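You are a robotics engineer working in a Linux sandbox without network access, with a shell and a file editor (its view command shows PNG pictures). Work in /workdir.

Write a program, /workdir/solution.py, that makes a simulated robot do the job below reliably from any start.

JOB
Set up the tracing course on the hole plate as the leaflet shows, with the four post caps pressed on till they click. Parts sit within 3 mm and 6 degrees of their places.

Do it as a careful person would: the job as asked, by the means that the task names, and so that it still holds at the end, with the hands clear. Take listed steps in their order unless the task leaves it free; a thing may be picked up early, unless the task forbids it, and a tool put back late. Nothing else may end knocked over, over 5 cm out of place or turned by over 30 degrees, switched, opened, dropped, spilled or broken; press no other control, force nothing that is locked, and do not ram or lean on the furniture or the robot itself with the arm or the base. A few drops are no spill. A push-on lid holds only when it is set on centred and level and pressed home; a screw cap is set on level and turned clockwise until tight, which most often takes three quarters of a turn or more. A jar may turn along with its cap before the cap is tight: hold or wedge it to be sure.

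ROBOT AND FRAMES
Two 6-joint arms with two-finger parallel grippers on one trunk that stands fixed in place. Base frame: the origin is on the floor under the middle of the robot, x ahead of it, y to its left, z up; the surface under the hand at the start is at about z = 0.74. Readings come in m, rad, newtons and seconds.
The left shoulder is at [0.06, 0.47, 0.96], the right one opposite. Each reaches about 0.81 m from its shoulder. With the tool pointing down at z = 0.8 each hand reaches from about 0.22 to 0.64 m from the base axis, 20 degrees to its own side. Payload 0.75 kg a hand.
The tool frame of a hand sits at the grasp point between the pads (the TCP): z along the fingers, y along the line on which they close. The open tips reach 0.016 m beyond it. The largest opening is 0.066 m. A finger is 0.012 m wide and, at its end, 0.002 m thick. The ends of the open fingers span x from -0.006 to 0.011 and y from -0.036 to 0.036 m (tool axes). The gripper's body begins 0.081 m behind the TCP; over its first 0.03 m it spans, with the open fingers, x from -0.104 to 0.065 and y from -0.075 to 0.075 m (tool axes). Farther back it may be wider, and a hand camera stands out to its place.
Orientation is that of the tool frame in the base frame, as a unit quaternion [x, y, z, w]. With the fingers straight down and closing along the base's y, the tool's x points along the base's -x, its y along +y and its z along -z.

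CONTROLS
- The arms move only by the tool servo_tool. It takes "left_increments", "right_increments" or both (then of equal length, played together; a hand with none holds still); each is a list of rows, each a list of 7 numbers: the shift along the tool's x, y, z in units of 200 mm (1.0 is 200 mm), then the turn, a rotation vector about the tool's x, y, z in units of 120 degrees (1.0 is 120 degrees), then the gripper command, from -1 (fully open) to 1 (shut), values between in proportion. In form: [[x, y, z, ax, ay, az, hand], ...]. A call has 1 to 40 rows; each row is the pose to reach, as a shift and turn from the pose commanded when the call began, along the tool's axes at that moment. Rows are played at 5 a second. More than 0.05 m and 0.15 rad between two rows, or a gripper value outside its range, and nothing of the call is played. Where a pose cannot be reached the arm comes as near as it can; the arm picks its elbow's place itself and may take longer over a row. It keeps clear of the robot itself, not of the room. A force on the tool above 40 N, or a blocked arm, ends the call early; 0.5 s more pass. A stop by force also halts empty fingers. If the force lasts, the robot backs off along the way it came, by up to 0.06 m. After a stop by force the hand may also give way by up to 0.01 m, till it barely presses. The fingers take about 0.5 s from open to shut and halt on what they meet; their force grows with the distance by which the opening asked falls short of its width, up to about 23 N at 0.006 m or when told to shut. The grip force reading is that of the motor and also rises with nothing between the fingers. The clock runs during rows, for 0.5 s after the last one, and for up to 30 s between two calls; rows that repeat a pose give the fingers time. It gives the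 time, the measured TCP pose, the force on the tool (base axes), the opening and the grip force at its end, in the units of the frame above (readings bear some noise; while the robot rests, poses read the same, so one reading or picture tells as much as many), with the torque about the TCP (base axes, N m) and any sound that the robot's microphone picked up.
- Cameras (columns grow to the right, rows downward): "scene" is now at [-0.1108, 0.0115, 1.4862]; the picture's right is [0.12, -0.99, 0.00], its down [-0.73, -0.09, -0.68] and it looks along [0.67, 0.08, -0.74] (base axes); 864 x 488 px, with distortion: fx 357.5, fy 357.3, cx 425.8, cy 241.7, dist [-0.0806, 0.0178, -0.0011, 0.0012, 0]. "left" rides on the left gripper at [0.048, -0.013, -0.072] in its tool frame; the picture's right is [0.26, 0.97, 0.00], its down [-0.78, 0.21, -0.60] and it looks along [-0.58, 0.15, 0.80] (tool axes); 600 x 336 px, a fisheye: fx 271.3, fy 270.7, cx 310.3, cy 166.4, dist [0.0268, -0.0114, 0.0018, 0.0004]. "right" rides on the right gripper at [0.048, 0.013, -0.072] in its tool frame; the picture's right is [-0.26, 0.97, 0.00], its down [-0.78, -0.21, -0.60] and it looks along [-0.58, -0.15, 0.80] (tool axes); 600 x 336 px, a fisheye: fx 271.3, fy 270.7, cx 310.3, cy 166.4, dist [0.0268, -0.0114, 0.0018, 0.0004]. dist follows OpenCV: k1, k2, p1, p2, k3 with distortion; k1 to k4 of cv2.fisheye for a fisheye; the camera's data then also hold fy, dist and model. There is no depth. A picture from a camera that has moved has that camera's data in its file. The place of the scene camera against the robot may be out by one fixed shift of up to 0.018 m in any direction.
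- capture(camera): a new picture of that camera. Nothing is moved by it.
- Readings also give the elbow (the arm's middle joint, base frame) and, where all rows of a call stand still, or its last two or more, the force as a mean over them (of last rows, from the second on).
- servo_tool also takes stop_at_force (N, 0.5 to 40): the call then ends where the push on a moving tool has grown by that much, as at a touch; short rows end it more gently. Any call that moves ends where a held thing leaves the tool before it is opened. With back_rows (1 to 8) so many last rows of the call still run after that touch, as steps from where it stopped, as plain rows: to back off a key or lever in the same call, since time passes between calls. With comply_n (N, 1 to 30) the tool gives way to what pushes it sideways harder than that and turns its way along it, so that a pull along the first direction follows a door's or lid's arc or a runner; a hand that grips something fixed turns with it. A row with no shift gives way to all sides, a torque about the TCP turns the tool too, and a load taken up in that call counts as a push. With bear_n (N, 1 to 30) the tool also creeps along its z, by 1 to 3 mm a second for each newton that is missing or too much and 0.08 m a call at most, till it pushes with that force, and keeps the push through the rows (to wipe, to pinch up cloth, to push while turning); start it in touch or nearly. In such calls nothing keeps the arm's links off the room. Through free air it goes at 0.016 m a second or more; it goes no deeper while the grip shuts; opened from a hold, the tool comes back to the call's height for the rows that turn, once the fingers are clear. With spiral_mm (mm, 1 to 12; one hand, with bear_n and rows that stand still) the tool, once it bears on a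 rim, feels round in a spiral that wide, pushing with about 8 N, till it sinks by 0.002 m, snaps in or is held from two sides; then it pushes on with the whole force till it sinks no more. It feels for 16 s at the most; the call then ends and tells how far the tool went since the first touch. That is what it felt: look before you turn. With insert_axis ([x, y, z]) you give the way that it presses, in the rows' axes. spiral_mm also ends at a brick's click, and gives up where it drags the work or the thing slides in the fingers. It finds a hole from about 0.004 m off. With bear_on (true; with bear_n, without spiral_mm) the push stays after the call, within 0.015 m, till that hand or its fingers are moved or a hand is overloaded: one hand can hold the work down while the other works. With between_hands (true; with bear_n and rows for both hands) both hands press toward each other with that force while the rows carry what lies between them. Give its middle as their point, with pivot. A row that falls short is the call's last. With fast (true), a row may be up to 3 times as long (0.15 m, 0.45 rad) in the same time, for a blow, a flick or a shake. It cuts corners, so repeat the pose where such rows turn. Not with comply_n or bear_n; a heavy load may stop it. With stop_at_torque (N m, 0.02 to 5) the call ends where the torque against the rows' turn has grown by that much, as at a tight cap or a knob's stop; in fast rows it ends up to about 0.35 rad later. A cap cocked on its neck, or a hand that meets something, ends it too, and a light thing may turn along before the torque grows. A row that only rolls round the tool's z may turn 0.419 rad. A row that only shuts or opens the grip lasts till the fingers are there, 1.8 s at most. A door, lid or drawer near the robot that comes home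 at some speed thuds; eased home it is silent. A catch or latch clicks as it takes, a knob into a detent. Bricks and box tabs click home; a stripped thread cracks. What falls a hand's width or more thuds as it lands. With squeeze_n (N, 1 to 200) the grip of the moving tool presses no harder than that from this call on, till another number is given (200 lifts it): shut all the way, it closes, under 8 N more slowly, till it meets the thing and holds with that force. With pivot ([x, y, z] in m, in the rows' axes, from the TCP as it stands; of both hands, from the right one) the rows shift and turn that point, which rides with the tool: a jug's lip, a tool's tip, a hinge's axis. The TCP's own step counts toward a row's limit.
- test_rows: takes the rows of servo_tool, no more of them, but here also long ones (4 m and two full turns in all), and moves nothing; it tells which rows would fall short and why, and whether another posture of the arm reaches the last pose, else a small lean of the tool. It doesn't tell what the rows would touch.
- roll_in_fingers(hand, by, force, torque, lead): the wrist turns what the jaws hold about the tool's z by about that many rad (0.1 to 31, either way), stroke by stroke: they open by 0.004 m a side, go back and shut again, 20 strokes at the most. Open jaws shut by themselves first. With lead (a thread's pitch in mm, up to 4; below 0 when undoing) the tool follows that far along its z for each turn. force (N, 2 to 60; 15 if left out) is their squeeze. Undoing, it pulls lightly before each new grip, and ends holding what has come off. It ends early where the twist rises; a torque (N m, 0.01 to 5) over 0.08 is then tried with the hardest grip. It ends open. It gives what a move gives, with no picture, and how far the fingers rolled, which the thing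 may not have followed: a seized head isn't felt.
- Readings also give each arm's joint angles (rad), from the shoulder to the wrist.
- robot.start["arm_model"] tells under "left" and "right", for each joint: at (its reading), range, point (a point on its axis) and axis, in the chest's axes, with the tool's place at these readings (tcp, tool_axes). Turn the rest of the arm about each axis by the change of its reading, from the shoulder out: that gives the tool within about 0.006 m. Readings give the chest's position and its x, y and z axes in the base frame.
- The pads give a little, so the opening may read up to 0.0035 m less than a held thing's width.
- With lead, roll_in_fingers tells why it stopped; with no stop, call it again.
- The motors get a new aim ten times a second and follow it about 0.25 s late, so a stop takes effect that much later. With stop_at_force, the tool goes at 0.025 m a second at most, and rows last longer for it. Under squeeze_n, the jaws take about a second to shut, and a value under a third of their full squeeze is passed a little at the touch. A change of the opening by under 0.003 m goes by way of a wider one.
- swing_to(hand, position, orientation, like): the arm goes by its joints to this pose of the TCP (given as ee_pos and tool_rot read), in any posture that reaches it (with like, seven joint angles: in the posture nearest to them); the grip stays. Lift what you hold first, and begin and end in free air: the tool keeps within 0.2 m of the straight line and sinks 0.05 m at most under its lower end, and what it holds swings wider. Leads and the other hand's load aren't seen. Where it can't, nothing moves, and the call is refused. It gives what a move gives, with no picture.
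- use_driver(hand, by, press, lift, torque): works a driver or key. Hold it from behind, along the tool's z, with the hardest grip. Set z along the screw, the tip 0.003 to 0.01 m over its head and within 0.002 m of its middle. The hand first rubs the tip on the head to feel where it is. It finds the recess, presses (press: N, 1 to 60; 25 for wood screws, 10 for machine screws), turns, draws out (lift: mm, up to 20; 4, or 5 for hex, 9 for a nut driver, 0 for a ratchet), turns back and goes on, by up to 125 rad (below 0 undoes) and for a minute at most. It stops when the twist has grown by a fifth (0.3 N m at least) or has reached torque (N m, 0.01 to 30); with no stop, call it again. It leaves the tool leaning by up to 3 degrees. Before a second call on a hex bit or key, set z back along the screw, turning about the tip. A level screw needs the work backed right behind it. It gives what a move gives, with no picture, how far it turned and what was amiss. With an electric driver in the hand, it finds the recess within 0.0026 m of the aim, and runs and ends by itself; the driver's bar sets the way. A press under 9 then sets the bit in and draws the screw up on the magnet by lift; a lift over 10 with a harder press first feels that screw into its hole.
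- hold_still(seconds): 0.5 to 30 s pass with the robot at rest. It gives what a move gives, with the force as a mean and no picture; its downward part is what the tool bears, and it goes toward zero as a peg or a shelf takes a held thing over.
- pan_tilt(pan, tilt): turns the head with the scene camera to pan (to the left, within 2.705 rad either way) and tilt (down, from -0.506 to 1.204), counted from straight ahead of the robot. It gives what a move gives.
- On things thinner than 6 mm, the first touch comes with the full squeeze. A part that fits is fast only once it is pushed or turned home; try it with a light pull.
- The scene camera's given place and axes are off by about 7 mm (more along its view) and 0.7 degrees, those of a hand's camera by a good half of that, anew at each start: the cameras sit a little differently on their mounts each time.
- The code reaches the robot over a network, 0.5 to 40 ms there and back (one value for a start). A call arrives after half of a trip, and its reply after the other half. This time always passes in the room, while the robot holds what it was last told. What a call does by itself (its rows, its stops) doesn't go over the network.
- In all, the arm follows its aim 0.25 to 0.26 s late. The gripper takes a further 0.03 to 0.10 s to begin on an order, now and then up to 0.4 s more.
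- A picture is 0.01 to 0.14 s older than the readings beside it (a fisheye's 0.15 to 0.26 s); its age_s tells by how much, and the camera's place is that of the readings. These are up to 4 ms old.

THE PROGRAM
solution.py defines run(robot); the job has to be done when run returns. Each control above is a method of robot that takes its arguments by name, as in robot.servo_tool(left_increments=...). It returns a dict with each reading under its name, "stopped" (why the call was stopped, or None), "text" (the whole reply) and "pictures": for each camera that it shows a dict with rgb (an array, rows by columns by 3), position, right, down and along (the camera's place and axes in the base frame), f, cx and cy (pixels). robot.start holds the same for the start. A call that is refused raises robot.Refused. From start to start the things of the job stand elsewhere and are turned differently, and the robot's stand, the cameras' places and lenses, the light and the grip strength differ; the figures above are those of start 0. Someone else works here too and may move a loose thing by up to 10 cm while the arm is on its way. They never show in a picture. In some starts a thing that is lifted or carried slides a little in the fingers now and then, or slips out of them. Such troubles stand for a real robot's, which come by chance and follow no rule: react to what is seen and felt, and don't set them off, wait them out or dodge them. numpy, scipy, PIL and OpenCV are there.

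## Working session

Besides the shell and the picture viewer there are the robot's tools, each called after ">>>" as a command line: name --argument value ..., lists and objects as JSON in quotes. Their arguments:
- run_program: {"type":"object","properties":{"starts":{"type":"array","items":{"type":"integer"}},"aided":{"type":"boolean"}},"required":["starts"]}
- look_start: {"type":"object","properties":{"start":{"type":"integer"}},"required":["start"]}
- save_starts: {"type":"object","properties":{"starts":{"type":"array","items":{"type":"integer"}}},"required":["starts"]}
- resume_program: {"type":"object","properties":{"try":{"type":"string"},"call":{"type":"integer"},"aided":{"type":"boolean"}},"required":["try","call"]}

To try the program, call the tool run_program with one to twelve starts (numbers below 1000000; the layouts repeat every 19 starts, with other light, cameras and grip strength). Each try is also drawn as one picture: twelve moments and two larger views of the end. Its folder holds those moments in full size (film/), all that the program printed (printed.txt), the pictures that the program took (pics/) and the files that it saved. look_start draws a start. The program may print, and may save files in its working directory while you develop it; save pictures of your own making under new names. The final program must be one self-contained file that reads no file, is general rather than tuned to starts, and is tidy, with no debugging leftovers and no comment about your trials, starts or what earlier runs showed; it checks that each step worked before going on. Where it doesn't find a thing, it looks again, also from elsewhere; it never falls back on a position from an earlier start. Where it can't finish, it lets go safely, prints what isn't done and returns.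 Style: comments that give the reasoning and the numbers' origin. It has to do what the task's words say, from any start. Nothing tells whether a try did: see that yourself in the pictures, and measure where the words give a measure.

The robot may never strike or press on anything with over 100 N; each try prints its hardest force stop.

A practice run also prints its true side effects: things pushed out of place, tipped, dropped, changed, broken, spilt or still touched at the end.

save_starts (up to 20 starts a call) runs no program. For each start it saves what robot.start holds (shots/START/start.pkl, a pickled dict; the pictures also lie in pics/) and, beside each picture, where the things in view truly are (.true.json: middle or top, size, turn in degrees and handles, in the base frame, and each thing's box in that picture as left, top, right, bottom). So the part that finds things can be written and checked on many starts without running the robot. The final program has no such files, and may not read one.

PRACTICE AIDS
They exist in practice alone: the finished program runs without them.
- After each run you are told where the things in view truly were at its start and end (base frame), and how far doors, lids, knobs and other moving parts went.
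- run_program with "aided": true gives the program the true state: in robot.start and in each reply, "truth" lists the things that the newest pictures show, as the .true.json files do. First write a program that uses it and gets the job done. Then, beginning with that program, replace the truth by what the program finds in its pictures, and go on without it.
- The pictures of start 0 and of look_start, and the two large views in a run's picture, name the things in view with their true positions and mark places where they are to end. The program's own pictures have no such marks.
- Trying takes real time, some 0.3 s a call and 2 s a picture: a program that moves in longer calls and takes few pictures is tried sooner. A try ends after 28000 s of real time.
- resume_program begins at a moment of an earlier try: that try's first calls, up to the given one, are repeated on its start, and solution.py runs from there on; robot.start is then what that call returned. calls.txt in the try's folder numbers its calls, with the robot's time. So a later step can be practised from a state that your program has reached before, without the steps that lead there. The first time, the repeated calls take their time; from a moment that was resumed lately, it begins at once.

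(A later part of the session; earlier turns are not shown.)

```bash
cd /workdir/dev && cat src/70_search.py
```

```text
# ---------------------------------------------------------------- finding things

FOUND = 0.42        # likeness that makes a find worth going to; from afar true parts score 0.47 to 0.8
SURE = 0.55         # likeness that ends the search


def masked(view, parts):
    """The view with these parts left out."""
    view = copy.copy(view)
    for part in parts:
        view.free = view.free * (1 - paint(view, shape_at(part.kind, part.pose).pieces, part.pose))
    return view


def best_views(views, kind, pose, count):
    """The views that show a part at this pose best: whole and from near."""
    points = pose.to_world(kind.skin[::max(1, len(kind.skin) // 12)])
    merit = np.array([np.mean(view.shows(view.project(points))) ** 2 / np.linalg.norm(pose.p - view.pose.p)
                      for view in views])
    return [views[k] for k in np.argsort(-merit)[:count] if merit[k] > max(0.45 * merit.max(), 1.6)]


def score_grid(views, kind, pose, reach, step):
    """Level shifts within reach and a part's likeness at each, as a mean over the views.

    The views disagree by a millimetre or two, so each counts with its best score one step around.
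    """
    count = int(round(reach / step))
    shifts = level_grid(*[(-count * step, (count + 0.5) * step)] * 2, 0, step)
    total, weight = 0, 0.02 if len(views) == 1 else 0.05
    for view in views:
        score, seen = (x.reshape(shifts.shape[:2]) for x in likeness(view, kind, pose, shifts.reshape(-1, 3)))
        total = total + seen * (0.7 * cv2.dilate(score, np.ones((3, 3))) + 0.3 * score)
        weight = weight + seen
    return shifts.reshape(-1, 3), (np.zeros(shifts.shape[:2]) + total / weight).ravel()


def score_at(views, kind, pose):
    return score_grid(views, kind, pose, 0.6 * MM, 0.6 * MM)[1].max()


def play(kind, pose):
    """How far a resting part may be from a first guess: shifts and turns along its own axes."""
    vertical = np.abs(pose.R[2])
    if kind.family == 'contour':        # it may lie askew across the board's blocks
        return np.r_[(6 - 2 * vertical) * MM, ([1, 2, 1] + 5 * vertical) * DEG]
    if vertical[2] > 0.9:
        return np.array([4 * MM, 4 * MM, 1.2 * MM, 0, 0, 0])
    return np.r_[(4 - 2.8 * vertical) * MM, (1 + 9 * vertical[:2]) * DEG, 0]


def refine(views, kind, pose, spread=None):
    """A part's pose fitted to the views, and its likeness there."""
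    views = best_views(views, kind, pose, 3)
    if not views:
        return pose, 0.0
    reaches = (7, 5, 3, 2, 1.5) if kind.family == 'contour' else (3, 2, 1.5)
    pose = fit_shape(views, shape_at(kind, pose), pose, play(kind, pose) if spread is None else spread, reaches)[0]
    return pose, score_at(views, kind, pose)


def resting_poses(kind, point, level, toppled):
    """The ways in which a part may stand or, if toppled, lie on a level with its middle over a point."""
    x, y = point[:2]
    if kind.family == 'contour' and toppled:        # on the bar's upper edge and the wire's top: 9 degrees past level
        return [Pose([x, y, level + 0.012], rot_z(yaw) @ rot_vec([99 * DEG, 0, 0])) for yaw in np.arange(0, 360, 7.5) * DEG]
    if kind.family == 'contour':
        lift = 4 * MM if level == DECK_Z else 0     # halfway between the board and its 8 mm blocks
        return [Pose([x, y, level + lift], rot_z(yaw)) for yaw in np.arange(0, 180, 7.5) * DEG]
    if toppled and kind is RING:                    # too flat to stay on its edge
        return []
    if not toppled:
        sunk = [PEG] if kind.pegged and level == DECK_Z else []
        return [Pose([x, y, level - depth]) for depth in sunk + [0]]
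    axes = [rot_z(yaw) @ rot_y(np.pi / 2) for yaw in np.arange(0, 360, 15) * DEG]
    poses = [Pose(np.array([x, y, level + kind.width / 2]) - kind.middle * R[:, 2], R) for R in axes]
    return poses + ([Pose([x, y, level + kind.height], rot_y(np.pi))] if kind is CAP else [])


class Survey:
    """What a set of views shows of the bench. doubts are points where a closer look did not bear out a find."""

    RANGES = (0.17, 0.76), (-0.66, 0.52)        # in x and y: all that the hands can reach
    STEP = 2.5 * MM

    def __init__(self, views, bench, doubts):
        self.views, self.bench, self.doubts = views, bench, doubts
        self.projections = {}
        empty = {hole for view in views for hole in plate_close_up(view, bench.plate)[1]}
        self.filled = bench.plate.to_world(np.delete(HOLE_POINTS, list(empty), axis=0))

    def is_filled(self, point):
        """Whether the plate's hole at this point shows as empty in none of the views."""
        return np.any(np.linalg.norm((self.filled - point)[:, :2], axis=1) < 0.01)

    def blobs(self, colour, z, smallest, agreement=0.45):
        """Patches of the level z that have a colour in most views, as their points; smallest is an area."""
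        grid = level_grid(*self.RANGES, z, self.STEP)
        if z not in self.projections:
            pixels = [view.project(grid).astype(np.float32) for view in self.views]
            weights = [view.shows(at) / np.sum((grid - view.pose.p) ** 2, axis=2) for view, at in zip(self.views, pixels)]
            self.projections[z] = pixels, np.float32(weights / (np.sum(weights, axis=0) + 1))
        share = sum(sample(view.patches(colour), at) * weight for view, at, weight in zip(self.views, *self.projections[z]))
        # The closing bridges the wire that crosses a contour's bar.
        mask = cv2.morphologyEx(np.uint8(share > agreement), cv2.MORPH_CLOSE, disc(1))
        count, labels, stats, _ = cv2.connectedComponentsWithStats(mask)
        return [grid[labels == k] for k in range(1, count) if stats[k, 4] * self.STEP ** 2 > smallest]

    def boards(self):
        found = []
        for points in self.blobs('wood', DECK_Z, 0.3 * BOARD_SIZE.prod(), 0.65):
            middle, size, angle = cv2.minAreaRect(np.float32(points[:, :2]))
            yaw = (angle + 90 * (size[1] > size[0]) + 90) % 180 - 90
            pose = Pose([*middle, DECK_Z], rot_z(yaw * DEG))
            near = [view for view in self.views if np.linalg.norm(view.pose.p - pose.p) < 0.42]
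            spread = np.array([8 * MM, 8 * MM, 0, 0, 0, 3 * DEG])
            found.append(fit_shape(near, BOARD, pose, spread, (10, 8, 6, 4, 2))[0])
        return found

    def front_edge(self):
        """x of the table's front edge: the last long straight edge before the boards, else just before them."""
        decks = self.bench.decks
        limit = min(pose.p[0] - np.abs(pose.R[0, :2]) @ size / 2 for pose, size in decks[1:] or decks) - 0.02
        grid = level_grid((self.RANGES[0][0], limit), (-0.45, 0.3), TABLE_Z, self.STEP)
        steps = np.full(grid.shape[:2], np.nan)
        for view in sorted(self.views, key=lambda view: -view.pose.p[0]):
            pixels = view.project(grid)
            grey = np.where(view.shows(pixels), np.log(sample(view.grey, pixels) + 10), np.nan)
            change = np.abs(np.roll(grey, 2, axis=0) - np.roll(grey, -2, axis=0))
            steps[2:-2] = np.where(np.isnan(change), steps, change)[2:-2]
        edges = np.nonzero(np.mean(np.nan_to_num(steps) > 0.12, axis=1) > 0.4)[0]
        return grid[edges[-1], 0, 0] if len(edges) else limit

    def patches(self, kind):
        """Patches of a kind's colour and size, as (middle, level under it, how far from it the part may be)."""
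        decks, is_bar = self.bench.decks, kind.family == 'contour'
        for level, z in ((TABLE_Z, 0.745 if is_bar else 0.752), (DECK_Z, 0.771)):
            for points in self.blobs(kind.colour, z, (22 * MM if is_bar else 10 * MM) ** 2):
                middle, size, _ = cv2.minAreaRect(np.float32(points[:, :2]))
                middle = np.array([*middle, z]) if is_bar else points.mean(axis=0)
                if (0.05 < max(size) < 0.18 if is_bar else max(size) < 0.085) and (
                        on_deck(decks, middle, 0.01) if level == DECK_Z else not on_deck(decks, middle, -0.005)):
                    # A bar may be partly hidden, and a tall part's patch trails away from the camera.
                    slack = (0.142 - min(max(size), 0.142)) / 2 if is_bar else 0.3 * max(max(size) - 0.02, 0)
                    yield middle, level, 0.008 + slack

    def leads(self, kind, toppled):
        """Poses worth a closer look, as (poses about one point, reach, credit for being usual)."""
        bench = self.bench
        leads = [(resting_poses(kind, point, level, toppled), reach, -0.15 * (point[0] < bench.front))
                 for point, level, reach in self.patches(kind)]
        if toppled:         # a post does not stand out from the plate, so all of that is searched
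            return leads + [(resting_poses(kind, hole, DECK_Z, True), 0.02, 0)
                            for hole in bench.plate.to_world(HOLE_POINTS) if kind is POST]
        # Steel has no colour that gives it away, so its places on the boards are looked at in any case.
        homes = {POST: [(81, y, -14) for y in (-75, -25, 25, 75)], RING: [(-88, y, 0) for y in (-35, 35)]}.get(kind, [])
        leads += [([Pose(board.to_world(np.array(home) * MM))], 0.008 if kind is POST else 0.02, 0.08)
                  for board in bench.boards for home in homes]
        if kind.pegged:
            return leads + [([Pose(hole - PEG * UP)], 2 * MM, 0.12) for hole in self.filled]
        return leads + [([bench.place(step).shifted(rise * MM * UP) for rise in (0, 4, 8, 12)], 2 * MM, 0)
                        for step in COURSE if step.kind is kind]

    def find(self, kind, known, wanted):
        """Up to wanted parts of this kind apart from the known ones."""
        found = []

        def is_new(part, others):
            if self.bench.on_stems(kind, part.pose):
                others = [other for other in others if other.kind is kind]
            return all(other.kind.shape.distance(other.pose.to_local([part.middle]))[0] > 3 * MM for other in others)

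        for toppled in (False, True):
            # What lies low may be half hidden by the parts that stand round it.
            guesses, clear = [], [masked(view, known if toppled else []) for view in self.views]
            for poses, reach, credit in self.leads(kind, toppled):
                views = best_views(clear, kind, poses[0], 3) if poses else []
                for pose in poses if views else []:
                    shifts, scores = score_grid(views, kind, pose, reach, max(2 * MM, reach / 12))
                    guesses.append((scores.max() + credit, credit, Part(kind, pose.shifted(shifts[scores.argmax()]))))
            guesses = sorted((guess for guess in guesses if is_new(guess[2], known)), key=lambda guess: -guess[0])
            for _, credit, part in guesses[:3 * wanted + 3]:
                part.pose, score = refine(clear, kind, part.pose)
                if score + credit > FOUND:
                    mistakes = sum(np.linalg.norm(part.middle - point) < 0.02 for point in self.doubts)
                    found.append((score + credit - 0.1 * mistakes, part))
            chosen = []
            for score, part in sorted(found, key=lambda entry: -entry[0]):
                if is_new(part, known + [other for _, other in chosen]):
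                    chosen.append((score, part))
            # A pin may look upright from afar when it lies, so that is always tried too.
            if len(chosen) >= wanted and chosen[wanted - 1][0] > SURE and kind.family != 'pin':
                break
        return [part for _, part in chosen[:wanted]]
```

```bash
cd /workdir/dev && cat src/80_work.py
```

```text
# ---------------------------------------------------------------- looking round

def facing(side, point, tilt, turn=0.0):
    """Tool axes that lean by tilt away from the shoulder towards a point, turned by turn."""
    return tool_axes(heading(point - shoulder(side)) + turn, tilt)


def vantage(arm, point, distance):
    """A comfortable pose from which the hand's camera has a point in front of the fingers."""
    for tilt in (0, -0.15, 0.15, -0.3, 0.3, 0.45, 0.6, 0.75):
        axes = facing(arm.side, point, tilt)
        sight = axes @ unit([-0.28, -0.08 * SIDES[arm.side], 0.96])
        tool = Pose(point - distance * sight - axes @ arm.cal.mount.p, axes)
        tool = tool.shifted([max(past_trunk(tool) + 1 * MM, 0), 0, 0])
        if strain(arm.cal, tool) < 0.8:
            break
    return tool


class Lookout:
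    """Gets to know the arms and the bench."""

    # Tilt, turn and distance of the views that calibrate an arm; between them all joints move.
    CALIBRATION_VIEWS = [(0.1, 0, 0.22), (0.0, -0.9, 0.14), (0.45, -0.6, 0.12), (0.5, 0, 0.25),
                         (0.45, 0.6, 0.12), (0.0, 0.9, 0.14), (-0.25, 0, 0.16), (0.25, 0, 0.1)]
    # In front of the fingers a view covers 0.15 m by 0.5 m, so these show all that is in reach twice.
    SWEEP = {side: [(x, ys[0]) for x in (0.27, 0.39, 0.51, 0.62)] + [(x, ys[1]) for x in (0.59, 0.48, 0.37, 0.25)]
             for side, ys in (('right', (-0.43, -0.2)), ('left', (0.3, 0.05)))}

    def __init__(self, robot):
        self.robot = robot
        self.arms = {side: Arm(robot, side) for side in SIDES}
        self.bench = None
        self.doubts = []            # where a closer look did not bear out a find

    @property
    def height(self):
        return self.bench.safe_height() if self.bench else 0.87

    def use(self, side):
        """One arm works at a time, with the other one parked."""
        for other in self.arms.values():
            if other.side != side:
                other.park(self.height)
        return self.arms.get(side)

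    def plate_from_afar(self):
        """The plate to within a few centimetres, by the head's camera."""
        self.use(None)
        for pan, tilt in ((-0.1, 0.9), (0.25, 0.75), (-0.4, 1.05)):
            self.robot.pan_tilt(pan=pan, tilt=tilt)
            picture = self.robot.capture(camera='scene')['pictures']['scene']
            plate = find_plate(View(picture, given_camera(picture)))
            if plate is not None:
                return plate
        raise Mishap('the hole plate is not to be seen')

    def calibrate(self):
        """Both hands look at the plate's holes from all round; that gives their errors and its place."""
        plate, sightings, views = self.plate_from_afar(), [], []
        for side in SIDES:
            arm = self.use(side)
            for tilt, turn, distance in self.CALIBRATION_VIEWS:
                axes = facing(side, plate.p, tilt, turn)
                tool = Pose(plate.p - distance * axes @ arm.cal.mount.R[:, 2], axes)
                tool.p[2] = max(tool.p[2], 0.89)
                for _ in range(30):
                    if strain(arm.cal, tool) > 1:
                        tool.p += 0.01 * unit((shoulder(side) - tool.p) * [1, 1, 0])
                arm.travel(tool, self.height)
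                view = arm.look()
                match = match_holes(view, plate, 0.03 if any(seen[0] == side for seen in sightings) else 0.08)
                if match is not None:
                    sightings.append((side, arm.q, plate.inv() * match[2]))
                    views.append(view)
                    plate = calibrate(self.arms, plate, sightings)
            if sum(seen[0] == side for seen in sightings) < 4:
                raise Mishap(f'the {side} hand does not see the holes of the plate')
        for view, (_, _, camera) in zip(views, sightings):
            view.pose = plate * camera
        self.bench = Bench(right_way_round(views, plate))

    def sweep(self, shift):
        views = []
        for side in sorted(SIDES, key=lambda side: self.arms[side].parked):
            arm = self.use(side)
            for x, y in self.SWEEP[side]:
                arm.travel(vantage(arm, np.array([x, y, TABLE_Z]) + shift, 0.28), self.height)
                views.append(arm.look())
        return views

    def follow_plate(self, views):
        """Finds the plate in these views; if it is far from where it was, the head's camera helps."""
        bench = self.bench
        near = sorted(views, key=lambda view: np.linalg.norm(view.pose.p + [0.1, 0, 0] - bench.plate.p))[:4]
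        for far in (False, True):
            guess = self.plate_from_afar() if far else bench.plate
            found = [plate for plate in (plate_in(view, guess, 0.05) for view in near) if plate is not None]
            for plate in found:
                if sum(np.linalg.norm(plate.p - other.p) < 6 * MM for other in found) > max(1, len(found) / 2):
                    return bench.move_plate(right_way_round(near, plate) if far else plate)
        raise Mishap('the hole plate is not to be seen')

    def survey(self, shift=np.zeros(3)):
        """Looks the whole bench over: checks the loose parts known so far and seeks the others."""
        bench, views = self.bench, self.sweep(shift)
        self.follow_plate(views)
        survey = Survey(views, bench, self.doubts)
        bench.boards = survey.boards()
        bench.front = survey.front_edge()
        for part in list(bench.parts):
            if bench.on_plate(part.pose) and part.kind.pegged and bench.socket(part.kind, part.pose):
                if not survey.is_filled(part.pose.p):
                    bench.parts.remove(part)
            elif part.step is None and not bench.on_stems(part.kind, part.pose):
                part.pose, score = refine(views, part.kind, part.pose)
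                if score < FOUND:
                    bench.parts.remove(part)
        # The steel parts come last, when all that could be taken for them is accounted for.
        for kind in (ARCH, WAVE, ZIGZAG, START_CONE, FINISH_CONE, BALL, TEACH, CAP, RING, POST):
            lacking = sum(step.kind is kind for step in COURSE) - sum(part.kind is kind for part in bench.parts)
            if lacking:
                bench.parts += survey.find(kind, bench.parts, lacking)
        bench.complete()
        return survey


# ---------------------------------------------------------------- handling a part

EMPTY = 0.8 * MM    # shut on nothing, the fingers read less than this
SEEN = 0.38         # likeness that confirms a part where it is expected: it scores 0.5 to 0.8, bare ground under 0.3


def spot(view, kind, pose, reach):
    """A part's pose in one close view, if it is within reach of pose; else None."""
    guesses, fits = [pose], []
    if kind.pegged and not is_upright(pose):        # from afar it looks much the same end for end
        middle = pose.to_world(kind.middle * UP)
        guesses.append(Pose(middle, rot_z(np.pi)) * Pose(-middle) * pose)
    for guess in guesses:
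        shifts, scores = score_grid([view], kind, guess, reach, 1.2 * MM)
        guess = guess.shifted(shifts[np.argmax(scores - 0.05 * np.sum(shifts ** 2, axis=1) / reach ** 2)])
        spread = play(kind, guess) * ([0.5, 0.5, 0.4, 1, 1, 0.4] if kind.family == 'contour' else 0.6)
        fits.append(fit_shape([view], shape_at(kind, guess), guess, spread)[0])
    scores = [score_at([view], kind, fit) for fit in fits]
    return fits[int(np.argmax(scores))] if max(scores) > SEEN else None


def spot_in_hand(view, tool, kind, grip, held):
    """The pose of the held part in the tool's frame. It may have slid along the pads or swung between them.

    A cap or a ring is too squat to show a swing, and a wire leaves a contour some play in all ways.
    """
    squat, best = kind.height < 0.02, (-np.inf, held)
    slides = level_grid((-7 * MM, 7.5 * MM), (-10 * MM, 10.5 * MM), 0, 1 * MM).reshape(-1, 3)[:, [0, 2, 1]]
    # A slide along the line of sight hardly shows, so it takes more to make us believe in one.
    lengths = np.linalg.norm(slides, axis=1) + np.abs(slides @ unit(PAD - tool.to_local(view.pose.p)))
    for swing in np.array([0] if squat else [0, 4, -4, 8, -8, 13, -13]) * DEG:
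        swung = Pose(PAD, rot_y(swing)) * Pose(-PAD) * held
        scores = likeness(view, kind, tool * swung, slides @ tool.R.T)[0]
        scores -= 0.01 * lengths / MM + 0.025 * np.sqrt(abs(swing) / (4 * DEG))
        if scores.max() > best[0]:
            best = (scores.max(), swung.shifted(slides[scores.argmax()]))
    spread = np.array([1.5 * MM, 1.5 * MM, 1.2 * MM, 1.2 * DEG, (1 if squat else 3) * DEG, 1.2 * DEG * (kind.family == 'contour')])
    if grip.on_wire:
        spread *= [1.5, 2, 1, 2, 1, 2]
    return tool.inv() * fit_shape([view], kind.shape, tool * best[1], spread, (6, 4, 3, 2, 1.5))[0]


def levelled(pose):
    return Pose(pose.p, rot_z(heading(pose.R[:, 0])))


class Carry:
    """One leg of a part's way: picking it up, carrying it and putting it down."""

    def __init__(self, lookout, part, leg, step=None):
        self.bench, self.height, self.doubts = lookout.bench, lookout.height, lookout.doubts
        self.part, self.kind, self.leg, self.grip, self.step = part, part.kind, leg, leg.grip, step
        self.arm = lookout.use(leg.side)
        self.arm.clicked, self.arm.yaw_slack = False, (0.4 if part.kind.family == 'contour' else 2) * DEG
        self.held = None            # the part's pose in the tool's frame
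        self.aloft = False          # whether the part would fall if the fingers opened
        self.lens = None            # any view from this hand, to work out what others would show
        self.on_plate = self.bench.on_plate(leg.target)
        self.local = self.bench.plate.inv() * leg.target
        self.neighbours = self.bench.assembly(leg.target) if self.on_plate else None
        self.sink = self.bench.socket(self.kind, leg.target)        # from the first touch to the seat
        self.stir = 0 if self.kind.pegged else 2.2 * MM             # a peg that is stirred would drag the plate

    def forget(self, why):
        """Takes the part off the map, so that it is sought anew."""
        self.doubts.append(self.part.middle)
        self.bench.parts.remove(self.part)
        raise Mishap(f'the {self.kind.name} {why}')

    def approach(self):
        """Puts the open fingers round the part; False if it has shifted enough to call for a new plan."""
        arm, leg, kind, grip = self.arm, self.leg, self.kind, self.grip.pose
        arm.travel(arm.backed_off(leg.source * grip, self.height), self.height, leg.openings[0])
        self.lens = arm.look()
        pose = spot(self.lens, kind, leg.source, 0.01)
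        if pose is None:
            self.forget('is not where it was')
        self.part.pose = pose
        if np.linalg.norm(pose.p - leg.source.p) > 6 * MM:
            return False
        arm.travel(self.grip.entry(pose * grip), self.height)
        if self.grip.on_wire:
            arm.line(self.grip.entry(pose * grip), 0.01)
        for _ in range(4):
            arm.settle(pose * grip, PAD, 1.1 * MM)
            pose = spot(arm.look(), kind, pose, 4 * MM)
            if pose is None:
                break
            self.part.pose = pose
            off = np.abs((pose * grip).to_local(arm.tool.to_world(PAD)) - PAD)
            if np.all(off < [2.2 * MM, 1.6 * MM, 2.5 * MM]):
                return True
        raise Mishap(f'the {kind.name} is not between the fingers')

    def take(self):
        """Closes the fingers; that centres the part between the pads and squares it to them."""
        arm, grip = self.arm, self.grip
        held = arm.tool.inv() * self.part.pose
        axes = rot_y(heading((held.R @ grip.pose.R)[[2, 0], 2])) @ grip.pose.R.T
        self.held = Pose(held.to_world(grip.pad) * [1, 0, 1] - axes @ grip.pad, axes)
        arm.set_opening(0)
        if not self.is_firm():
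            self.forget('was not there for the fingers to take')

    def is_firm(self):
        """The pads give, so the opening reads up to 3.5 mm less than the part's width."""
        return max(self.grip.width - 5 * MM, EMPTY) < self.arm.gap < self.grip.width + 2 * MM

    @property
    def swing(self):
        """How far the part is turned in the fingers from the planned grip."""
        return np.linalg.norm(vec_of(self.held.R @ self.grip.pose.R))

    def aim(self, seat, above=0.0):
        return seat.shifted(above * UP) * self.held.inv()

    def look(self):
        """Sees how the part sits in the hand; returns the view, with the part masked out."""
        arm = self.arm
        view = arm.look()
        if not self.is_firm():
            raise Mishap(f'the {self.kind.name} has slipped from the grip')
        self.held = spot_in_hand(view, arm.tool, self.kind, self.grip, self.held)
        arm.load = self.held.to_world(self.kind.skin)
        if self.swing > 18 * DEG or score_at([view], self.kind, arm.tool * self.held) < SEEN - 0.13:
            raise Mishap(f'the {self.kind.name} does not sit in the fingers as it should')
        view.free[cv2.dilate(paint(view, self.kind.shape.pieces, arm.tool * self.held), disc(2)) > 0] = 0
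        return view

    def by_neighbours(self, view, seat):
        """The seat as the parts already in place round it show it; None if they do not.

        A right fit finds over 0.4 of their outline, a wrong one under 0.3.
        """
        if self.neighbours is not None:
            spread = np.array([1.2 * MM, 1.2 * MM, 0.8 * MM, 0.2 * DEG, 0.2 * DEG, 0.3 * DEG])
            seat, found = fit_shape([view], self.neighbours, seat, spread, (5, 3, 2, 1.5))
            if found > 0.38:
                return seat
        return None

    def seat_in(self, view):
        """The seat by a close view, in which the plate's holes and parts show up the arm's last errors."""
        if not self.on_plate:
            return self.leg.target
        plate, holes = plate_close_up(view, self.bench.plate)
        seat = plate * self.local
        return levelled(seat.towards(self.by_neighbours(view, seat) or seat, 1 / (1 + len(holes) ** 2 / 5)))

    def overviews(self, tool, part=None):
        """Safe poses near a tool pose; first those that show most holes of the plate, and the part if given."""
        arm, bench, lens = self.arm, self.bench, self.lens
        hand = paint(lens, fingers(arm.gap), lens.pose * arm.cal.mount.inv())
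        if self.held is not None:
            hand |= paint(lens, self.kind.shape.pieces, lens.pose * arm.cal.mount.inv() * self.held)
        clear = np.uint8(cv2.dilate(hand, disc(10)) == 0)
        clear[:10] = 0
        holes = bench.plate.to_world(HOLE_POINTS)
        others = [other for other in bench.parts if bench.on_plate(other.pose) and other is not self.part]
        level = rot_z(heading(tool.R[:, 1]))
        ranked = []
        for across, back, rise in itertools.product((0, -0.04, 0.04), (0, -0.03, 0.03, 0.06), (0, 0.04)):
            pose = arm.backed_off(tool, bench.safe_height() + rise).shifted(level @ [across, back, 0])
            camera = within_reach(arm.side, pose) * arm.cal.mount
            seen = sample(clear, lens.project(holes, camera), cv2.INTER_NEAREST) > 0
            for other in others:
                seen &= ~other.kind.shape.hides(other.pose.to_local(holes), other.pose.to_local(camera.p))
            merit = min(seen.sum(), 7) - 25 * np.linalg.norm([across, back, rise])
            if part is not None:
                skin = part.pose.to_world(part.kind.skin)
                merit += 12 * sample(clear, lens.project(skin, camera), cv2.INTER_NEAREST).mean()
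            ranked.append((merit, pose))
        return [pose for _, pose in sorted(ranked, key=lambda entry: -entry[0])]

    def check_plate(self):
        """Makes sure from a safe height that the plate is still there, and follows small shifts of it."""
        bench, seat = self.bench, self.leg.target
        for tool in self.overviews(self.aim(seat))[:3]:
            self.arm.travel(tool, self.height)
            view = self.look()
            plate = plate_in(view, bench.plate, 0.025)
            if plate is None and self.by_neighbours(view, seat):
                return
            if plate is not None and np.linalg.norm((plate * self.local).p - seat.p) < 0.02:
                return bench.move_plate(plate)
        raise Mishap('the hole plate is not where it was')

    def bring(self):
        """Lifts the part and carries it to just above its seat; returns that seat."""
        arm, seat = self.arm, self.leg.target
        self.aloft, arm.load = True, self.held.to_world(self.kind.skin)
        arm.line(arm.tool.shifted(0.024 * UP), 0.008)
        if self.on_plate:
            self.check_plate()
            seat = self.bench.plate * self.local
        arm.travel(self.aim(seat), self.height)
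        arm.settle(self.aim(seat, self.sink + 0.012), self.held.p, 2.5 * MM)
        return self.seat_in(self.look())

    def ends(self, seat):
        """Where the held part's peg or holes are, in the seat's frame."""
        return (seat.inv() * self.arm.tool * self.held).to_world(self.kind.ends)

    def feel_in(self, seat, sink):
        """Lets the part down from just above its hole or stems; True if it gets a good way in."""
        arm = self.arm
        if self.kind.family != 'contour':
            arm.lower(self.aim(seat, sink - 6 * MM), self.held.p, 4, 5 * MM, self.stir)
            return arm.clicked or self.ends(seat)[0, 2] < sink - 3 * MM
        # A bar with one end on a tip swings in the fingers under 2 N, too little to feel, and from
        # 5 degrees on it binds on the other stem. So it goes down in small steps, watched by the camera.
        top, held_up = self.ends(seat)[:, 2].max(), False
        for _ in range(14):
            arm.nudge(self.aim(seat), self.held.p, 2.2 * MM, max(arm.bearing(), 0) * held_up, self.stir * held_up)
            self.look()
            heights = self.ends(seat)[:, 2]
            if heights.max() < sink - 5 * MM:
                return True
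            if np.ptp(heights) > 8 * MM or arm.bearing() > 7:
                break
            top, held_up = heights.max(), top - 0.8 * MM < heights.max() < sink + 3 * MM
        return False

    def press(self, seat):
        """Lowers the part till it rests; True if that is on its seat. Heights are known to about 2 mm."""
        self.arm.lower(self.aim(seat, -2.5 * MM), self.held.p, 4, 6 * MM)
        if self.kind.family == 'contour':
            self.look()
        return self.arm.clicked or self.ends(seat)[:, 2].max() < 4.5 * MM

    def unbind(self):
        """Raises the low end of a bar that is askew on a stem; a straight pull would draw the post out."""
        pose = self.arm.tool * self.held
        skew = np.ptp(pose.to_world(self.kind.ends)[:, 2])
        if is_upright(pose) and skew > 3 * MM:
            self.arm.line(self.aim(levelled(pose), skew / 2), 2 * MM)

    def thread(self, seat, sink, looking):
        """Gets a peg home in its hole or a part home on its stems; returns the seat as it was felt.

        The plate slides under a few newtons, so the part is never dragged over it: it is let down
        gently, and if it does not sink in it is lifted and tried at the likeliest place that is left.
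        The chamfers catch a miss of about 1.5 mm, and the seat is mostly known that well.
        """
        arm, span = self.arm, np.arange(-15, 16) * 0.4 * MM
        # The errors that the seat may have: along x, along y, and a twist that moves a bar's ends apart in y.
        x, y, twist = np.meshgrid(span, span, span if self.kind.family == 'contour' else [0], indexing='ij')
        chance = (1 + (x ** 2 + y ** 2 + 2 * twist ** 2) / (2.8 * MM) ** 2) ** -4
        for _ in range(12):
            best = np.unravel_index(gaussian_filter(chance, 2).argmax(), chance.shape)
            trial = seat * Pose([x[best], y[best], 0], rot_z(twist[best] / HOLE_SPAN))
            arm.settle(self.aim(trial, sink + 4 * MM), self.held.p, 1.3 * MM)
            if self.feel_in(trial, sink):
                felt = levelled(arm.tool * self.held)
                felt.p[2] = seat.p[2]
                if self.press(felt):
                    return felt
            for end, got in zip(self.kind.ends[:, 0], self.ends(seat)):
                miss = np.hypot(x + end - got[0], y + twist * end / HOLE_SPAN - got[1])
                catches = 0.05 + 0.85 * np.exp(-(miss / (1.6 * MM)) ** 4)
                is_in = got[2] < min(sink - 3 * MM, self.ends(seat)[:, 2].max() - 3 * MM)
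                chance *= catches if is_in else 1 - catches
            self.unbind()
            arm.line(self.aim(trial, sink + 0.012), 6 * MM)
            view = self.look()
            seat = self.seat_in(view) if looking else seat
            if self.swing > 6 * DEG and tightness(self.bench, self.bench.points(self.part), self.aim(seat), arm.gap) == np.inf:
                break
        raise Mishap(f'the {self.kind.name} does not go in')

    def click(self, seat):
        """Presses a cap on till it is heard to snap; that takes about 5 N if it is centred."""
        self.arm.lower(self.aim(seat, -8 * MM), self.held.p, 20, 4 * MM, self.stir)
        if self.arm.clicked:
            self.part.pose, self.part.step = self.bench.place(self.step), self.step

    def let_go(self, opening):
        arm = self.arm
        if arm.opening == 0:
            arm.relax()
            arm.set_opening(opening)
        arm.load, self.held = arm.load[:0], None
        entry = self.grip.entry(arm.tool)
        arm.line(entry, 0.01)
        arm.line(entry.shifted(0.015 * UP), 0.01)

    def inspect(self, tool):
        """Looks at the part that was put down from this pose of the tool; True if it is on its seat."""
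        arm, kind, bench = self.arm, self.kind, self.bench
        arm.travel(self.overviews(tool, self.part)[0], bench.safe_height())
        view = arm.look()
        if self.on_plate:
            bench.move_plate(plate_in(view, bench.plate, 0.015) or bench.plate)
        seat = self.seat_in(view)
        if not self.sink:
            pose = spot(view, kind, seat, 8 * MM)
            self.part.pose = pose or seat
            return pose is not None
        # In a hole or on stems it can only be too high. The camera tells a rise of 4 mm, though not by much.
        rises = np.arange(-2 * MM, self.sink + 4 * MM, 1 * MM)
        scores = np.array([score_at([view], kind, seat.shifted(rise * UP)) for rise in rises]) - 0.05 * (rises > 3.5 * MM)
        rise = rises[scores.argmax()] * (rises[scores.argmax()] > 3.5 * MM)
        self.part.pose = (bench.plate * self.local).shifted(rise * UP)
        return scores.max() > SEEN - 0.05 and rise == 0

    def run(self):
        if not self.approach():
            return
        self.take()
        part, seat = self.part, self.leg.target
        off = part.pose.p - seat.p
        if self.step and is_upright(part.pose) and np.hypot(*off[:2]) < 3 * MM and off[2] < self.sink - 3 * MM:
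            # It is in already and only has to be pressed home; a pull on a cap would draw out its post.
            seat = levelled(part.pose.shifted(-off[2] * UP))
            self.press(seat)
        elif self.sink:
            seat = self.thread(self.bring(), self.sink, True)
        else:
            seat = self.bring()
            self.arm.settle(self.aim(seat, 5 * MM), self.held.p, 1.5 * MM)
            self.press(seat)
        self.aloft, part.pose = False, seat
        if self.kind is CAP and self.step:
            self.click(seat)
        tool = self.arm.tool
        self.let_go(self.leg.openings[1])
        seated = self.inspect(tool)
        if self.step and (part.step if self.kind is CAP else seated):
            part.pose, part.step = self.bench.place(self.step), self.step
        elif self.step or not seated:
            raise Mishap(f'the {self.kind.name} is not home')

    def put_back(self):
        """Sets the part down by touch where it came from; one that has slipped may hang much lower."""
        arm, home = self.arm, self.part.pose
        sink, slack = self.bench.socket(self.kind, home), 0 if self.is_firm() else 0.065
        self.unbind()
        arm.travel(self.aim(home), self.height + slack)
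        if sink and not slack:
            arm.settle(self.aim(home, sink + 0.011), self.held.p, 3 * MM)
            self.thread(home, sink, False)
        else:
            arm.settle(self.aim(home, slack + 0.015), self.held.p, 3 * MM)
            arm.lower(self.aim(home, -2.5 * MM), self.held.p, 3, 6 * MM)

    def give_up(self):
        """After a mishap: what is still held is put back, and the hand is lifted clear."""
        arm = self.arm
        try:
            if self.aloft:
                arm.set_opening(0)
                if arm.gap > EMPTY:
                    self.put_back()
        finally:
            self.let_go(max(*self.leg.openings, self.kind.width + 9 * MM))
            arm.line(arm.raised(arm.tool, self.height), 0.015)
```

```bash
cd /workdir/dev && cat src/40_arm.py src/90_run.py
```

```text
# ---------------------------------------------------------------- one arm

OPEN = 0.066
COMPLIANCE = np.array([0.36, 0.27, 0.1, 0.5, 0.5, 0.5]) * DEG       # of each joint, per N m


class Mishap(Exception):
    """Something is not as it was believed to be; the bench has to be looked over again."""


def gravity_load(side, q):
    """Torque of the arm's own weight on each joint (N m), for links of about 0.8 kg."""
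    elbow, wrist, axes, tool = joint_frames(side, q)
    base = shoulder(side)
    weights = np.array([0.7 * elbow + 0.3 * base, 0.55 * wrist + 0.45 * elbow, (wrist + tool.p) / 2])
    force = -9.81 * np.outer([0.8, 0.75, 0.85], UP)
    return np.array([axes[j] @ np.cross(weights[first:] - pivot, force[first:]).sum(axis=0) for j, (first, pivot)
                     in enumerate([(0, base), (0, base), (1, elbow), (2, wrist), (2, wrist), (2, wrist)])])


class Calibration:
    """What lies between an arm's motor readings and the true place of its tool and camera."""

    # Joint zeros (the tool is 2 to 6 degrees from its reading), the camera's shift and turn on
    # its mount (4 mm, 0.4 degrees), and the give of shoulder, elbow and wrist per N m of load.
    SPREAD = np.r_[np.array([1.5, 1.0, 1.0, 3, 3, 3]) * DEG, [4 * MM] * 3, [0.4 * DEG] * 3,
                   np.array([0.05, 0.15, 0.3]) * DEG]

    def __init__(self, side, x=None):
        self.side = side
        self.x = np.zeros(len(self.SPREAD)) if x is None else x
        s = SIDES[side]
        axes = np.array([[-0.26 * s, 0.97, 0], [-0.78, -0.21 * s, -0.6], [-0.58, -0.15 * s, 0.8]]).T
        self.mount = Pose([0.048, 0.013 * s, -0.072], Rotation.from_matrix(axes).as_matrix()).nudged(self.x[6:12])

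    def bend(self, load):
        """True minus read joint angles."""
        give = self.x[[12, 12, 13, 14, 14, 14]]
        return self.x[:6] + give * (load - [0, 8.0, 3.5, 0, 0, 0])

    def tool(self, q, load=None):
        return forward(self.side, q + self.bend(gravity_load(self.side, q) if load is None else load))

    def motors(self, pose):
        """The readings at which the tool truly has this pose, or None."""
        q = inverse(self.side, pose)
        return None if q is None else q - self.bend(gravity_load(self.side, q))


class Arm:
    """One arm, moved in true poses. It keeps track of the pose last commanded, to which rows refer."""

    def __init__(self, robot, side):
        self.robot, self.side = robot, side
        self.cal = Calibration(side)
        self.opening = OPEN                 # the opening last asked for
        self.way = np.zeros(6)              # the direction in which each joint was last driven
        self.stray = np.zeros(6)            # what each joint is expected to lag beyond the usual
        self.yaw_slack = 2 * DEG            # how well fine steps have to keep the tool's heading
        self.load = np.zeros((0, 3))        # points on what the hand holds, in the tool's frame
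        self.parked = False
        self.clicked = False                # a click was heard since this was last cleared
        self.white = None
        self.take(robot.start)
        self.commanded = self.read_pose()

    def read_pose(self):
        return Pose(self.reply[self.side + '_ee_pos'],
                    Rotation.from_quat(self.reply[self.side + '_tool_rot']).as_matrix())

    def take(self, reply):
        """Notes a reply. Joint angles come in steps of 1 mrad, so the finer TCP reading refines them."""
        self.reply = reply
        self.clicked |= bool(re.search('heard:.*(snap|click)', reply['text']))
        q = np.delete(reply[self.side + '_joint angles'], 2)
        read, model = self.read_pose(), forward(self.side, q)
        weight = 1 / np.repeat([0.12 * MM, 0.0008], 3)
        system = np.vstack([jacobian(self.side, q) * weight[:, None], np.eye(6) / 0.0005])
        gap = np.r_[read.p - model.p, vec_of(read.R @ model.R.T)] * weight
        self.q = q + np.linalg.lstsq(system, np.r_[gap, np.zeros(6)], rcond=None)[0]

    @property
    def tool(self):
        return self.cal.tool(self.q)

    @property
    def gap(self):
        return self.reply[self.side + '_opening']

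    def lag(self, q, way):
        """Reading minus command of joints that are driven in the direction way (0: left at rest).

        The joints sag and have friction, both growing with their load. The figures were measured
        by stepping each joint to and fro; a nearly straight elbow shows less friction.
        """
        load = gravity_load(self.side, q)
        sag = np.array([0, 0.15 * load[1], 0.17 * load[2], 0.28 * load[3], 0.03 + 0.3 * load[4], 0])
        bent = np.clip((q[2] - 0.5) / 0.8, 0.2, 1)
        friction = np.array([0.25, 0.095 * load[1], 0.12 * load[2] * bent, 0.1, 0.1, 0.35])
        return (sag - way * friction) * DEG

    def extra_lag(self):
        return self.q - inverse(self.side, self.commanded) - self.lag(self.q, self.way)

    def drive(self, poses, opening=None):
        """Plays commanded poses as rows. A stop, a lost load or a row that falls short raises Mishap."""
        self.opening = self.opening if opening is None else opening
        grip = float(np.clip(1 - 2 * self.opening / OPEN, -1, 1))
        for first in range(0, len(poses), 40):
            steps = [self.commanded.inv() * pose for pose in poses[first:first + 40]]
            rows = [[*map(float, step.p / 0.2), *map(float, vec_of(step.R) / (120 * DEG)), grip] for step in steps]
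            self.take(self.robot.servo_tool(**{self.side + '_increments': rows}))
            self.commanded = poses[first:first + 40][-1]
            if self.reply['stopped']:
                self.commanded = self.read_pose()
                raise Mishap(f"the {self.side} arm was stopped: {self.reply['stopped']}")
            if 'out of reach' in self.reply['text']:
                self.commanded = forward(self.side, self.q - self.lag(self.q, self.way))
                raise Mishap(f'the {self.side} arm fell short')

    def command(self, joints, opening=None):
        """Commands these joint angles one after the other, in rows within the robot's limits."""
        poses, last = [], self.commanded
        for q in joints:
            pose = forward(self.side, np.clip(q, JOINT_LOW + 0.002, JOINT_HIGH - 0.002))
            step = last.inv() * pose
            count = int(max(np.linalg.norm(step.p) / 0.048, np.linalg.norm(vec_of(step.R)) / 0.145)) + 1
            poses += [last.towards(pose, (k + 1) / count) for k in range(count)]
            last = pose
        self.drive(poses, opening)

    def follow(self, joints, opening=None):
        """Drives through these motor angles, each command led by the lag its joint will have."""
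        commands, at = [], self.q
        for q in joints:
            self.way = np.where(np.abs(q - at) > 0.04 * DEG, np.sign(q - at), 0)
            at = np.where(self.way != 0, q, at)
            commands.append(q - self.lag(q, self.way))
        self.command(commands, opening)

    def motors(self, pose):
        q = self.cal.motors(within_reach(self.side, pose))
        if q is None:
            raise Mishap(f'a pose is beyond the {self.side} arm')
        return q

    def line(self, goal, step=0.03):
        """Moves the tool straight to a true pose; it arrives within a few millimetres."""
        start = self.tool
        count = int(max(np.linalg.norm(goal.p - start.p) / step,
                        np.linalg.norm(vec_of(start.R.T @ goal.R)) / 0.1)) + 1
        self.follow([self.motors(start.towards(goal, (k + 1) / count)) for k in range(count)])

    def miss(self, goal, point):
        """The shift of a point of the tool, and the turn, that are still wanting to a goal (base axes)."""
        tool = self.tool
        return np.r_[goal.to_world(point) - tool.to_world(point), vec_of(goal.R @ tool.R.T)]

    def bearing(self):
        """The force (N) with which a tool that is being let down bears, by how the shoulder is held back."""
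        return (self.extra_lag() - self.stray)[1] / (COMPLIANCE[1] * jacobian(self.side, self.q)[2, 1])

    def nudge(self, goal, point, drop, force=0.0, stir=0.0):
        """One fine step: a point of the tool goes down by drop and sideways to its place at the goal.

        Waist and elbow stick and slip by millimetres, so they are left to rest on their friction.
        The shoulder gives the height and only ever goes down, so its friction stays the same. The
        wrist has almost none and does the steering, at a third of a degree of tilt per millimetre.
        force is what the tool bears already; the wrist gives way under it. With stir, the wrist
        circles the point that far on the way, which shakes a hole's rim off the tip of a stem.
        """
        care = np.array([0.2 * MM, 0.2 * MM, 0.5 * MM, 1.5 * DEG, 1.5 * DEG, self.yaw_slack])
        slopes = jacobian(self.side, self.q + self.cal.x[:6], self.tool.to_world(point))
        miss = self.miss(goal, point)
        step = np.zeros(6)
        miss[2] = -drop
        if drop > 0:
            step[1] = max(np.linalg.lstsq(slopes[:, [1, 3, 4, 5]] / care[:, None], miss / care, rcond=None)[0][0], 0)
        rest = [0, 1, 3, 4, 5]
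        left = miss - slopes[:, 1] * step[1] * (force < 2)
        step[3:] = np.linalg.lstsq(slopes[rest, 3:] / care[rest, None], left[rest] / care[rest], rcond=None)[0]
        was = self.lag(self.q, self.way)
        self.way = np.where(np.abs(step) > 0.04 * DEG, np.sign(step), 0)
        self.way[1] = 1 if drop > 0 else 0.3
        lag = self.lag(self.q, self.way)
        command = inverse(self.side, self.commanded) + step - (lag - was)
        command[3:] = (self.q + step - lag - self.stray - COMPLIANCE * slopes[2] * force)[3:]
        share = np.linspace(0, 1, 25 if stir else 2)[1:, None]
        rows = command - step * (1 - share)
        # Three turns of 1.6 s, slow enough for motors that are 0.25 s late. Where the fingers lean,
        # a swing that way would also go up and down, so it is cut short.
        turns = np.exp(6j * np.pi * share) * stir * np.minimum(6 * np.minimum(share, 1 - share), 1)
        axes = self.tool.R
        circle = turns.real * axes[:, 1] + turns.imag * axes[:, 0] / (1 + 5 * abs(axes[2, 0]))
        rows[:, 3:] += circle[:, :2] @ np.linalg.pinv(slopes[[0, 1, 5], 3:])[:, :2].T
        self.command(rows)

    def settle(self, goal, point, slack):
        """Brings a point of the tool, in free air, to within slack of its place at the goal, from above.

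        Every call lands about a millimetre off, and 0.6 of that error recurs in the next one.
        """
        for _ in range(3):
            miss = self.miss(goal, point)
            if np.hypot(*miss[:2]) > 3 * MM or not -12 * MM < miss[2] < 2 * slack or np.linalg.norm(miss[3:]) > 2.5 * DEG:
                if miss[2] > -11 * MM:
                    self.line(goal.shifted(13 * MM * UP), 0.01)
                self.line(goal.shifted(6 * MM * UP), 0.01)
            for _ in range(6):
                self.stray = 0.6 * self.extra_lag()
                miss = self.miss(goal, point)
                if miss[2] > 2 * slack:
                    break
                low_enough = miss[2] > -1.2 * slack
                if low_enough and np.hypot(*miss[:2]) < slack and abs(miss[5]) < 1.3 * self.yaw_slack:
                    return
                self.nudge(goal, point, 0 if low_enough else max(-miss[2] - 1 * MM, 0.8 * MM))

    def lower(self, goal, point, force, step, stir=0.0):
        """Lets the tool down in steps till it is at the goal, a click is heard or it stands with this force."""
        bearing = 0.0
        for _ in range(30):
            left = -self.miss(goal, point)[2]
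            if left < 0.5 * MM or self.clicked:
                break
            self.nudge(goal, point, step if bearing > 2 else min(left, step), max(bearing, 0), stir * (bearing > 2.5))
            self.stray[3:] *= 0.6
            bearing = self.bearing()
            if bearing > force and left + self.miss(goal, point)[2] < 1.2 * MM or bearing > force + 6:
                break

    def relax(self):
        """Takes the strain off all joints, so that the hand does not jump when the fingers open."""
        self.way[:] = 0
        self.command([self.q - self.lag(self.q, self.way) - self.stray * [0, 1, 0, 1, 1, 0]])

    def lowest(self, tool):
        return tool.to_world(np.r_[hand_skin(self.gap), self.load])[:, 2].min()

    def raised(self, tool, height):
        """The pose, lifted till hand and load are above that height."""
        return tool.shifted(max(0.0, height - self.lowest(tool)) * UP)

    def backed_off(self, tool, height):
        """The pose, drawn back along the fingers till hand and load are above that height."""
        return tool.shifted(max(0.0, height - self.lowest(tool)) * tool.R[:, 2] / tool.R[2, 2])

    def travel(self, goal, height, opening=None):
        """Rises to that height and goes by the joints to the goal, or as near above it as that allows."""
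        self.parked = False
        if self.lowest(self.tool) < height - 8 * MM:
            self.line(self.raised(self.tool, height), 0.02)
        start, end = self.q, self.motors(self.raised(goal, height))
        count = int(np.max(np.abs(end - start) / [0.06, 0.06, 0.08, 0.12, 0.12, 0.12])) + 1
        joints = [start + (end - start) * (k + 1) / count for k in range(count)]
        for q in joints:
            while self.lowest(forward(self.side, q + self.cal.x[:6])) < height - 5 * MM:
                q[1] -= 0.005
        self.follow(joints, opening)

    def swing(self, goal):
        """A move by the robot's own planner; it also pins the commanded pose down anew."""
        q = self.motors(goal)
        self.way = np.sign(q - self.q)
        q = q - self.lag(q, self.way)
        pose = forward(self.side, q)
        self.take(self.robot.swing_to(hand=self.side, position=pose.p.tolist(), like=np.insert(q, 2, 0).tolist(),
                                      orientation=Rotation.from_matrix(pose.R).as_quat().tolist()))
        self.commanded = self.read_pose() if self.reply['stopped'] else pose

    def park(self, height):
        """Out of the other arm's way and of the head camera's view."""
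        if not self.parked:
            home = Pose([0.33, -0.48 * SIDES[self.side], 1.03], tool_axes(0, 0))
            if self.tool.p[2] < 0.95:
                self.travel(home.shifted(-0.02 * UP), height)
            self.swing(home)
            self.parked = True

    def set_opening(self, opening):
        self.drive([self.commanded], opening)

    def look(self):
        """A picture from the hand, fingers masked out. It is up to 0.26 s old, so the arm rests first."""
        self.take(self.robot.hold_still(seconds=0.5))
        picture = self.robot.capture(camera=self.side)['pictures'][self.side]
        if self.white is None:
            self.white = white_of(picture)
        view = View(picture, self.tool * self.cal.mount, self.white)
        view.free[cv2.dilate(paint(view, fingers(self.gap), self.tool), disc(4)) > 0] = 0
        return view


# ---------------------------------------------------------------- the job

class Job(Lookout):
    def __init__(self, robot):
        super().__init__(robot)
        self.failed = []            # (kind, leg) of what went wrong; the planner shies away from the like

    def open_steps(self):
        done = [part.step for part in self.bench.parts] if self.bench else []
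        return [step for step in COURSE if step not in done]

    def next_move(self):
        """The part, step and legs to go on with. Of like steps the farthest comes first, while there is room."""
        bench, steps = self.bench, self.open_steps()
        kind = steps[0].kind
        steps = sorted((step for step in steps if step.kind is kind),
                       key=lambda step: -min(np.linalg.norm(bench.place(step).p - shoulder(side)) for side in SIDES))
        parts = [part for part in bench.parts if part.kind is kind and part.step is None]
        if not parts:
            raise Mishap(f'no {kind.name} is to be seen')
        parts.sort(key=lambda part: (not bench.on_plate(part.pose), np.linalg.norm(part.pose.p - bench.plate.p)))
        # One that is at its place already, though not home, stays there.
        pairs = [(part, step) for step in steps for part in parts
                 if np.linalg.norm((part.pose.p - bench.place(step).p)[:2]) < 0.012]
        cals = {side: arm.cal for side, arm in self.arms.items()}
        for part, step in pairs + [(part, steps[0]) for part in parts]:
            legs = Planner(bench, cals, part, [leg for what, leg in self.failed if what is kind]).route(bench.place(step))
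            if legs:
                return part, step, legs
        raise Mishap(f'there is no way to bring the {steps[0].name}')

    def work(self):
        """Takes one part one leg further."""
        part, step, legs = self.next_move()
        carry = Carry(self, part, legs[0], step if len(legs) == 1 else None)
        try:
            carry.run()
        except Exception:
            self.failed.append((part.kind, legs[0]))
            carry.give_up()
            raise

    def review(self):
        """A last look: a part that is missing from its place and lies elsewhere has to be put in again."""
        bench, survey = self.bench, self.survey()
        for part in [part for part in bench.parts if part.kind is not POST]:        # the caps vouch for the posts
            if refine(survey.views, part.kind, part.pose, np.repeat([1 * MM, 0], 3))[1] < SEEN:
                others = [other for other in bench.parts if other is not part]
                for stray in survey.find(part.kind, others, 1):
                    if np.linalg.norm((stray.middle - part.middle)[:2]) > 0.02:
                        part.pose, part.step = stray.pose, None
                        raise Mishap(f'the {part.kind.name} has left its place')


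def run(robot):
    job = Job(robot)
    # After each mishap the bench is looked over anew, each time from slightly different places.
    shifts = itertools.cycle(np.array([(0, 0, 0), (0.03, 0.05, -0.03), (-0.03, -0.05, -0.03), (0.02, -0.1, 0.02)]))
    futile = 0                      # mishaps since the last step that was done
    for shift in itertools.islice(shifts, 25):
        left = len(job.open_steps())
        try:
            job.use(None)
            if job.bench is None:
                job.calibrate()
            job.survey(shift)
            for _ in range(4 * len(COURSE)):
                if job.open_steps():
                    job.work()
            job.review()
            break
        except Exception as trouble:
            print('Looking again:', trouble)
        futile = futile + 1 if len(job.open_steps()) >= left else 0
        if futile == 6:
            break
    try:
        job.use(None)
    except (Mishap, robot.Refused) as trouble:
        print('The hands are not parked:', trouble)
    left = [step.name for step in job.open_steps()]
    print('Not done: ' + ', '.join(left) if left else 'The course is set up.')
```

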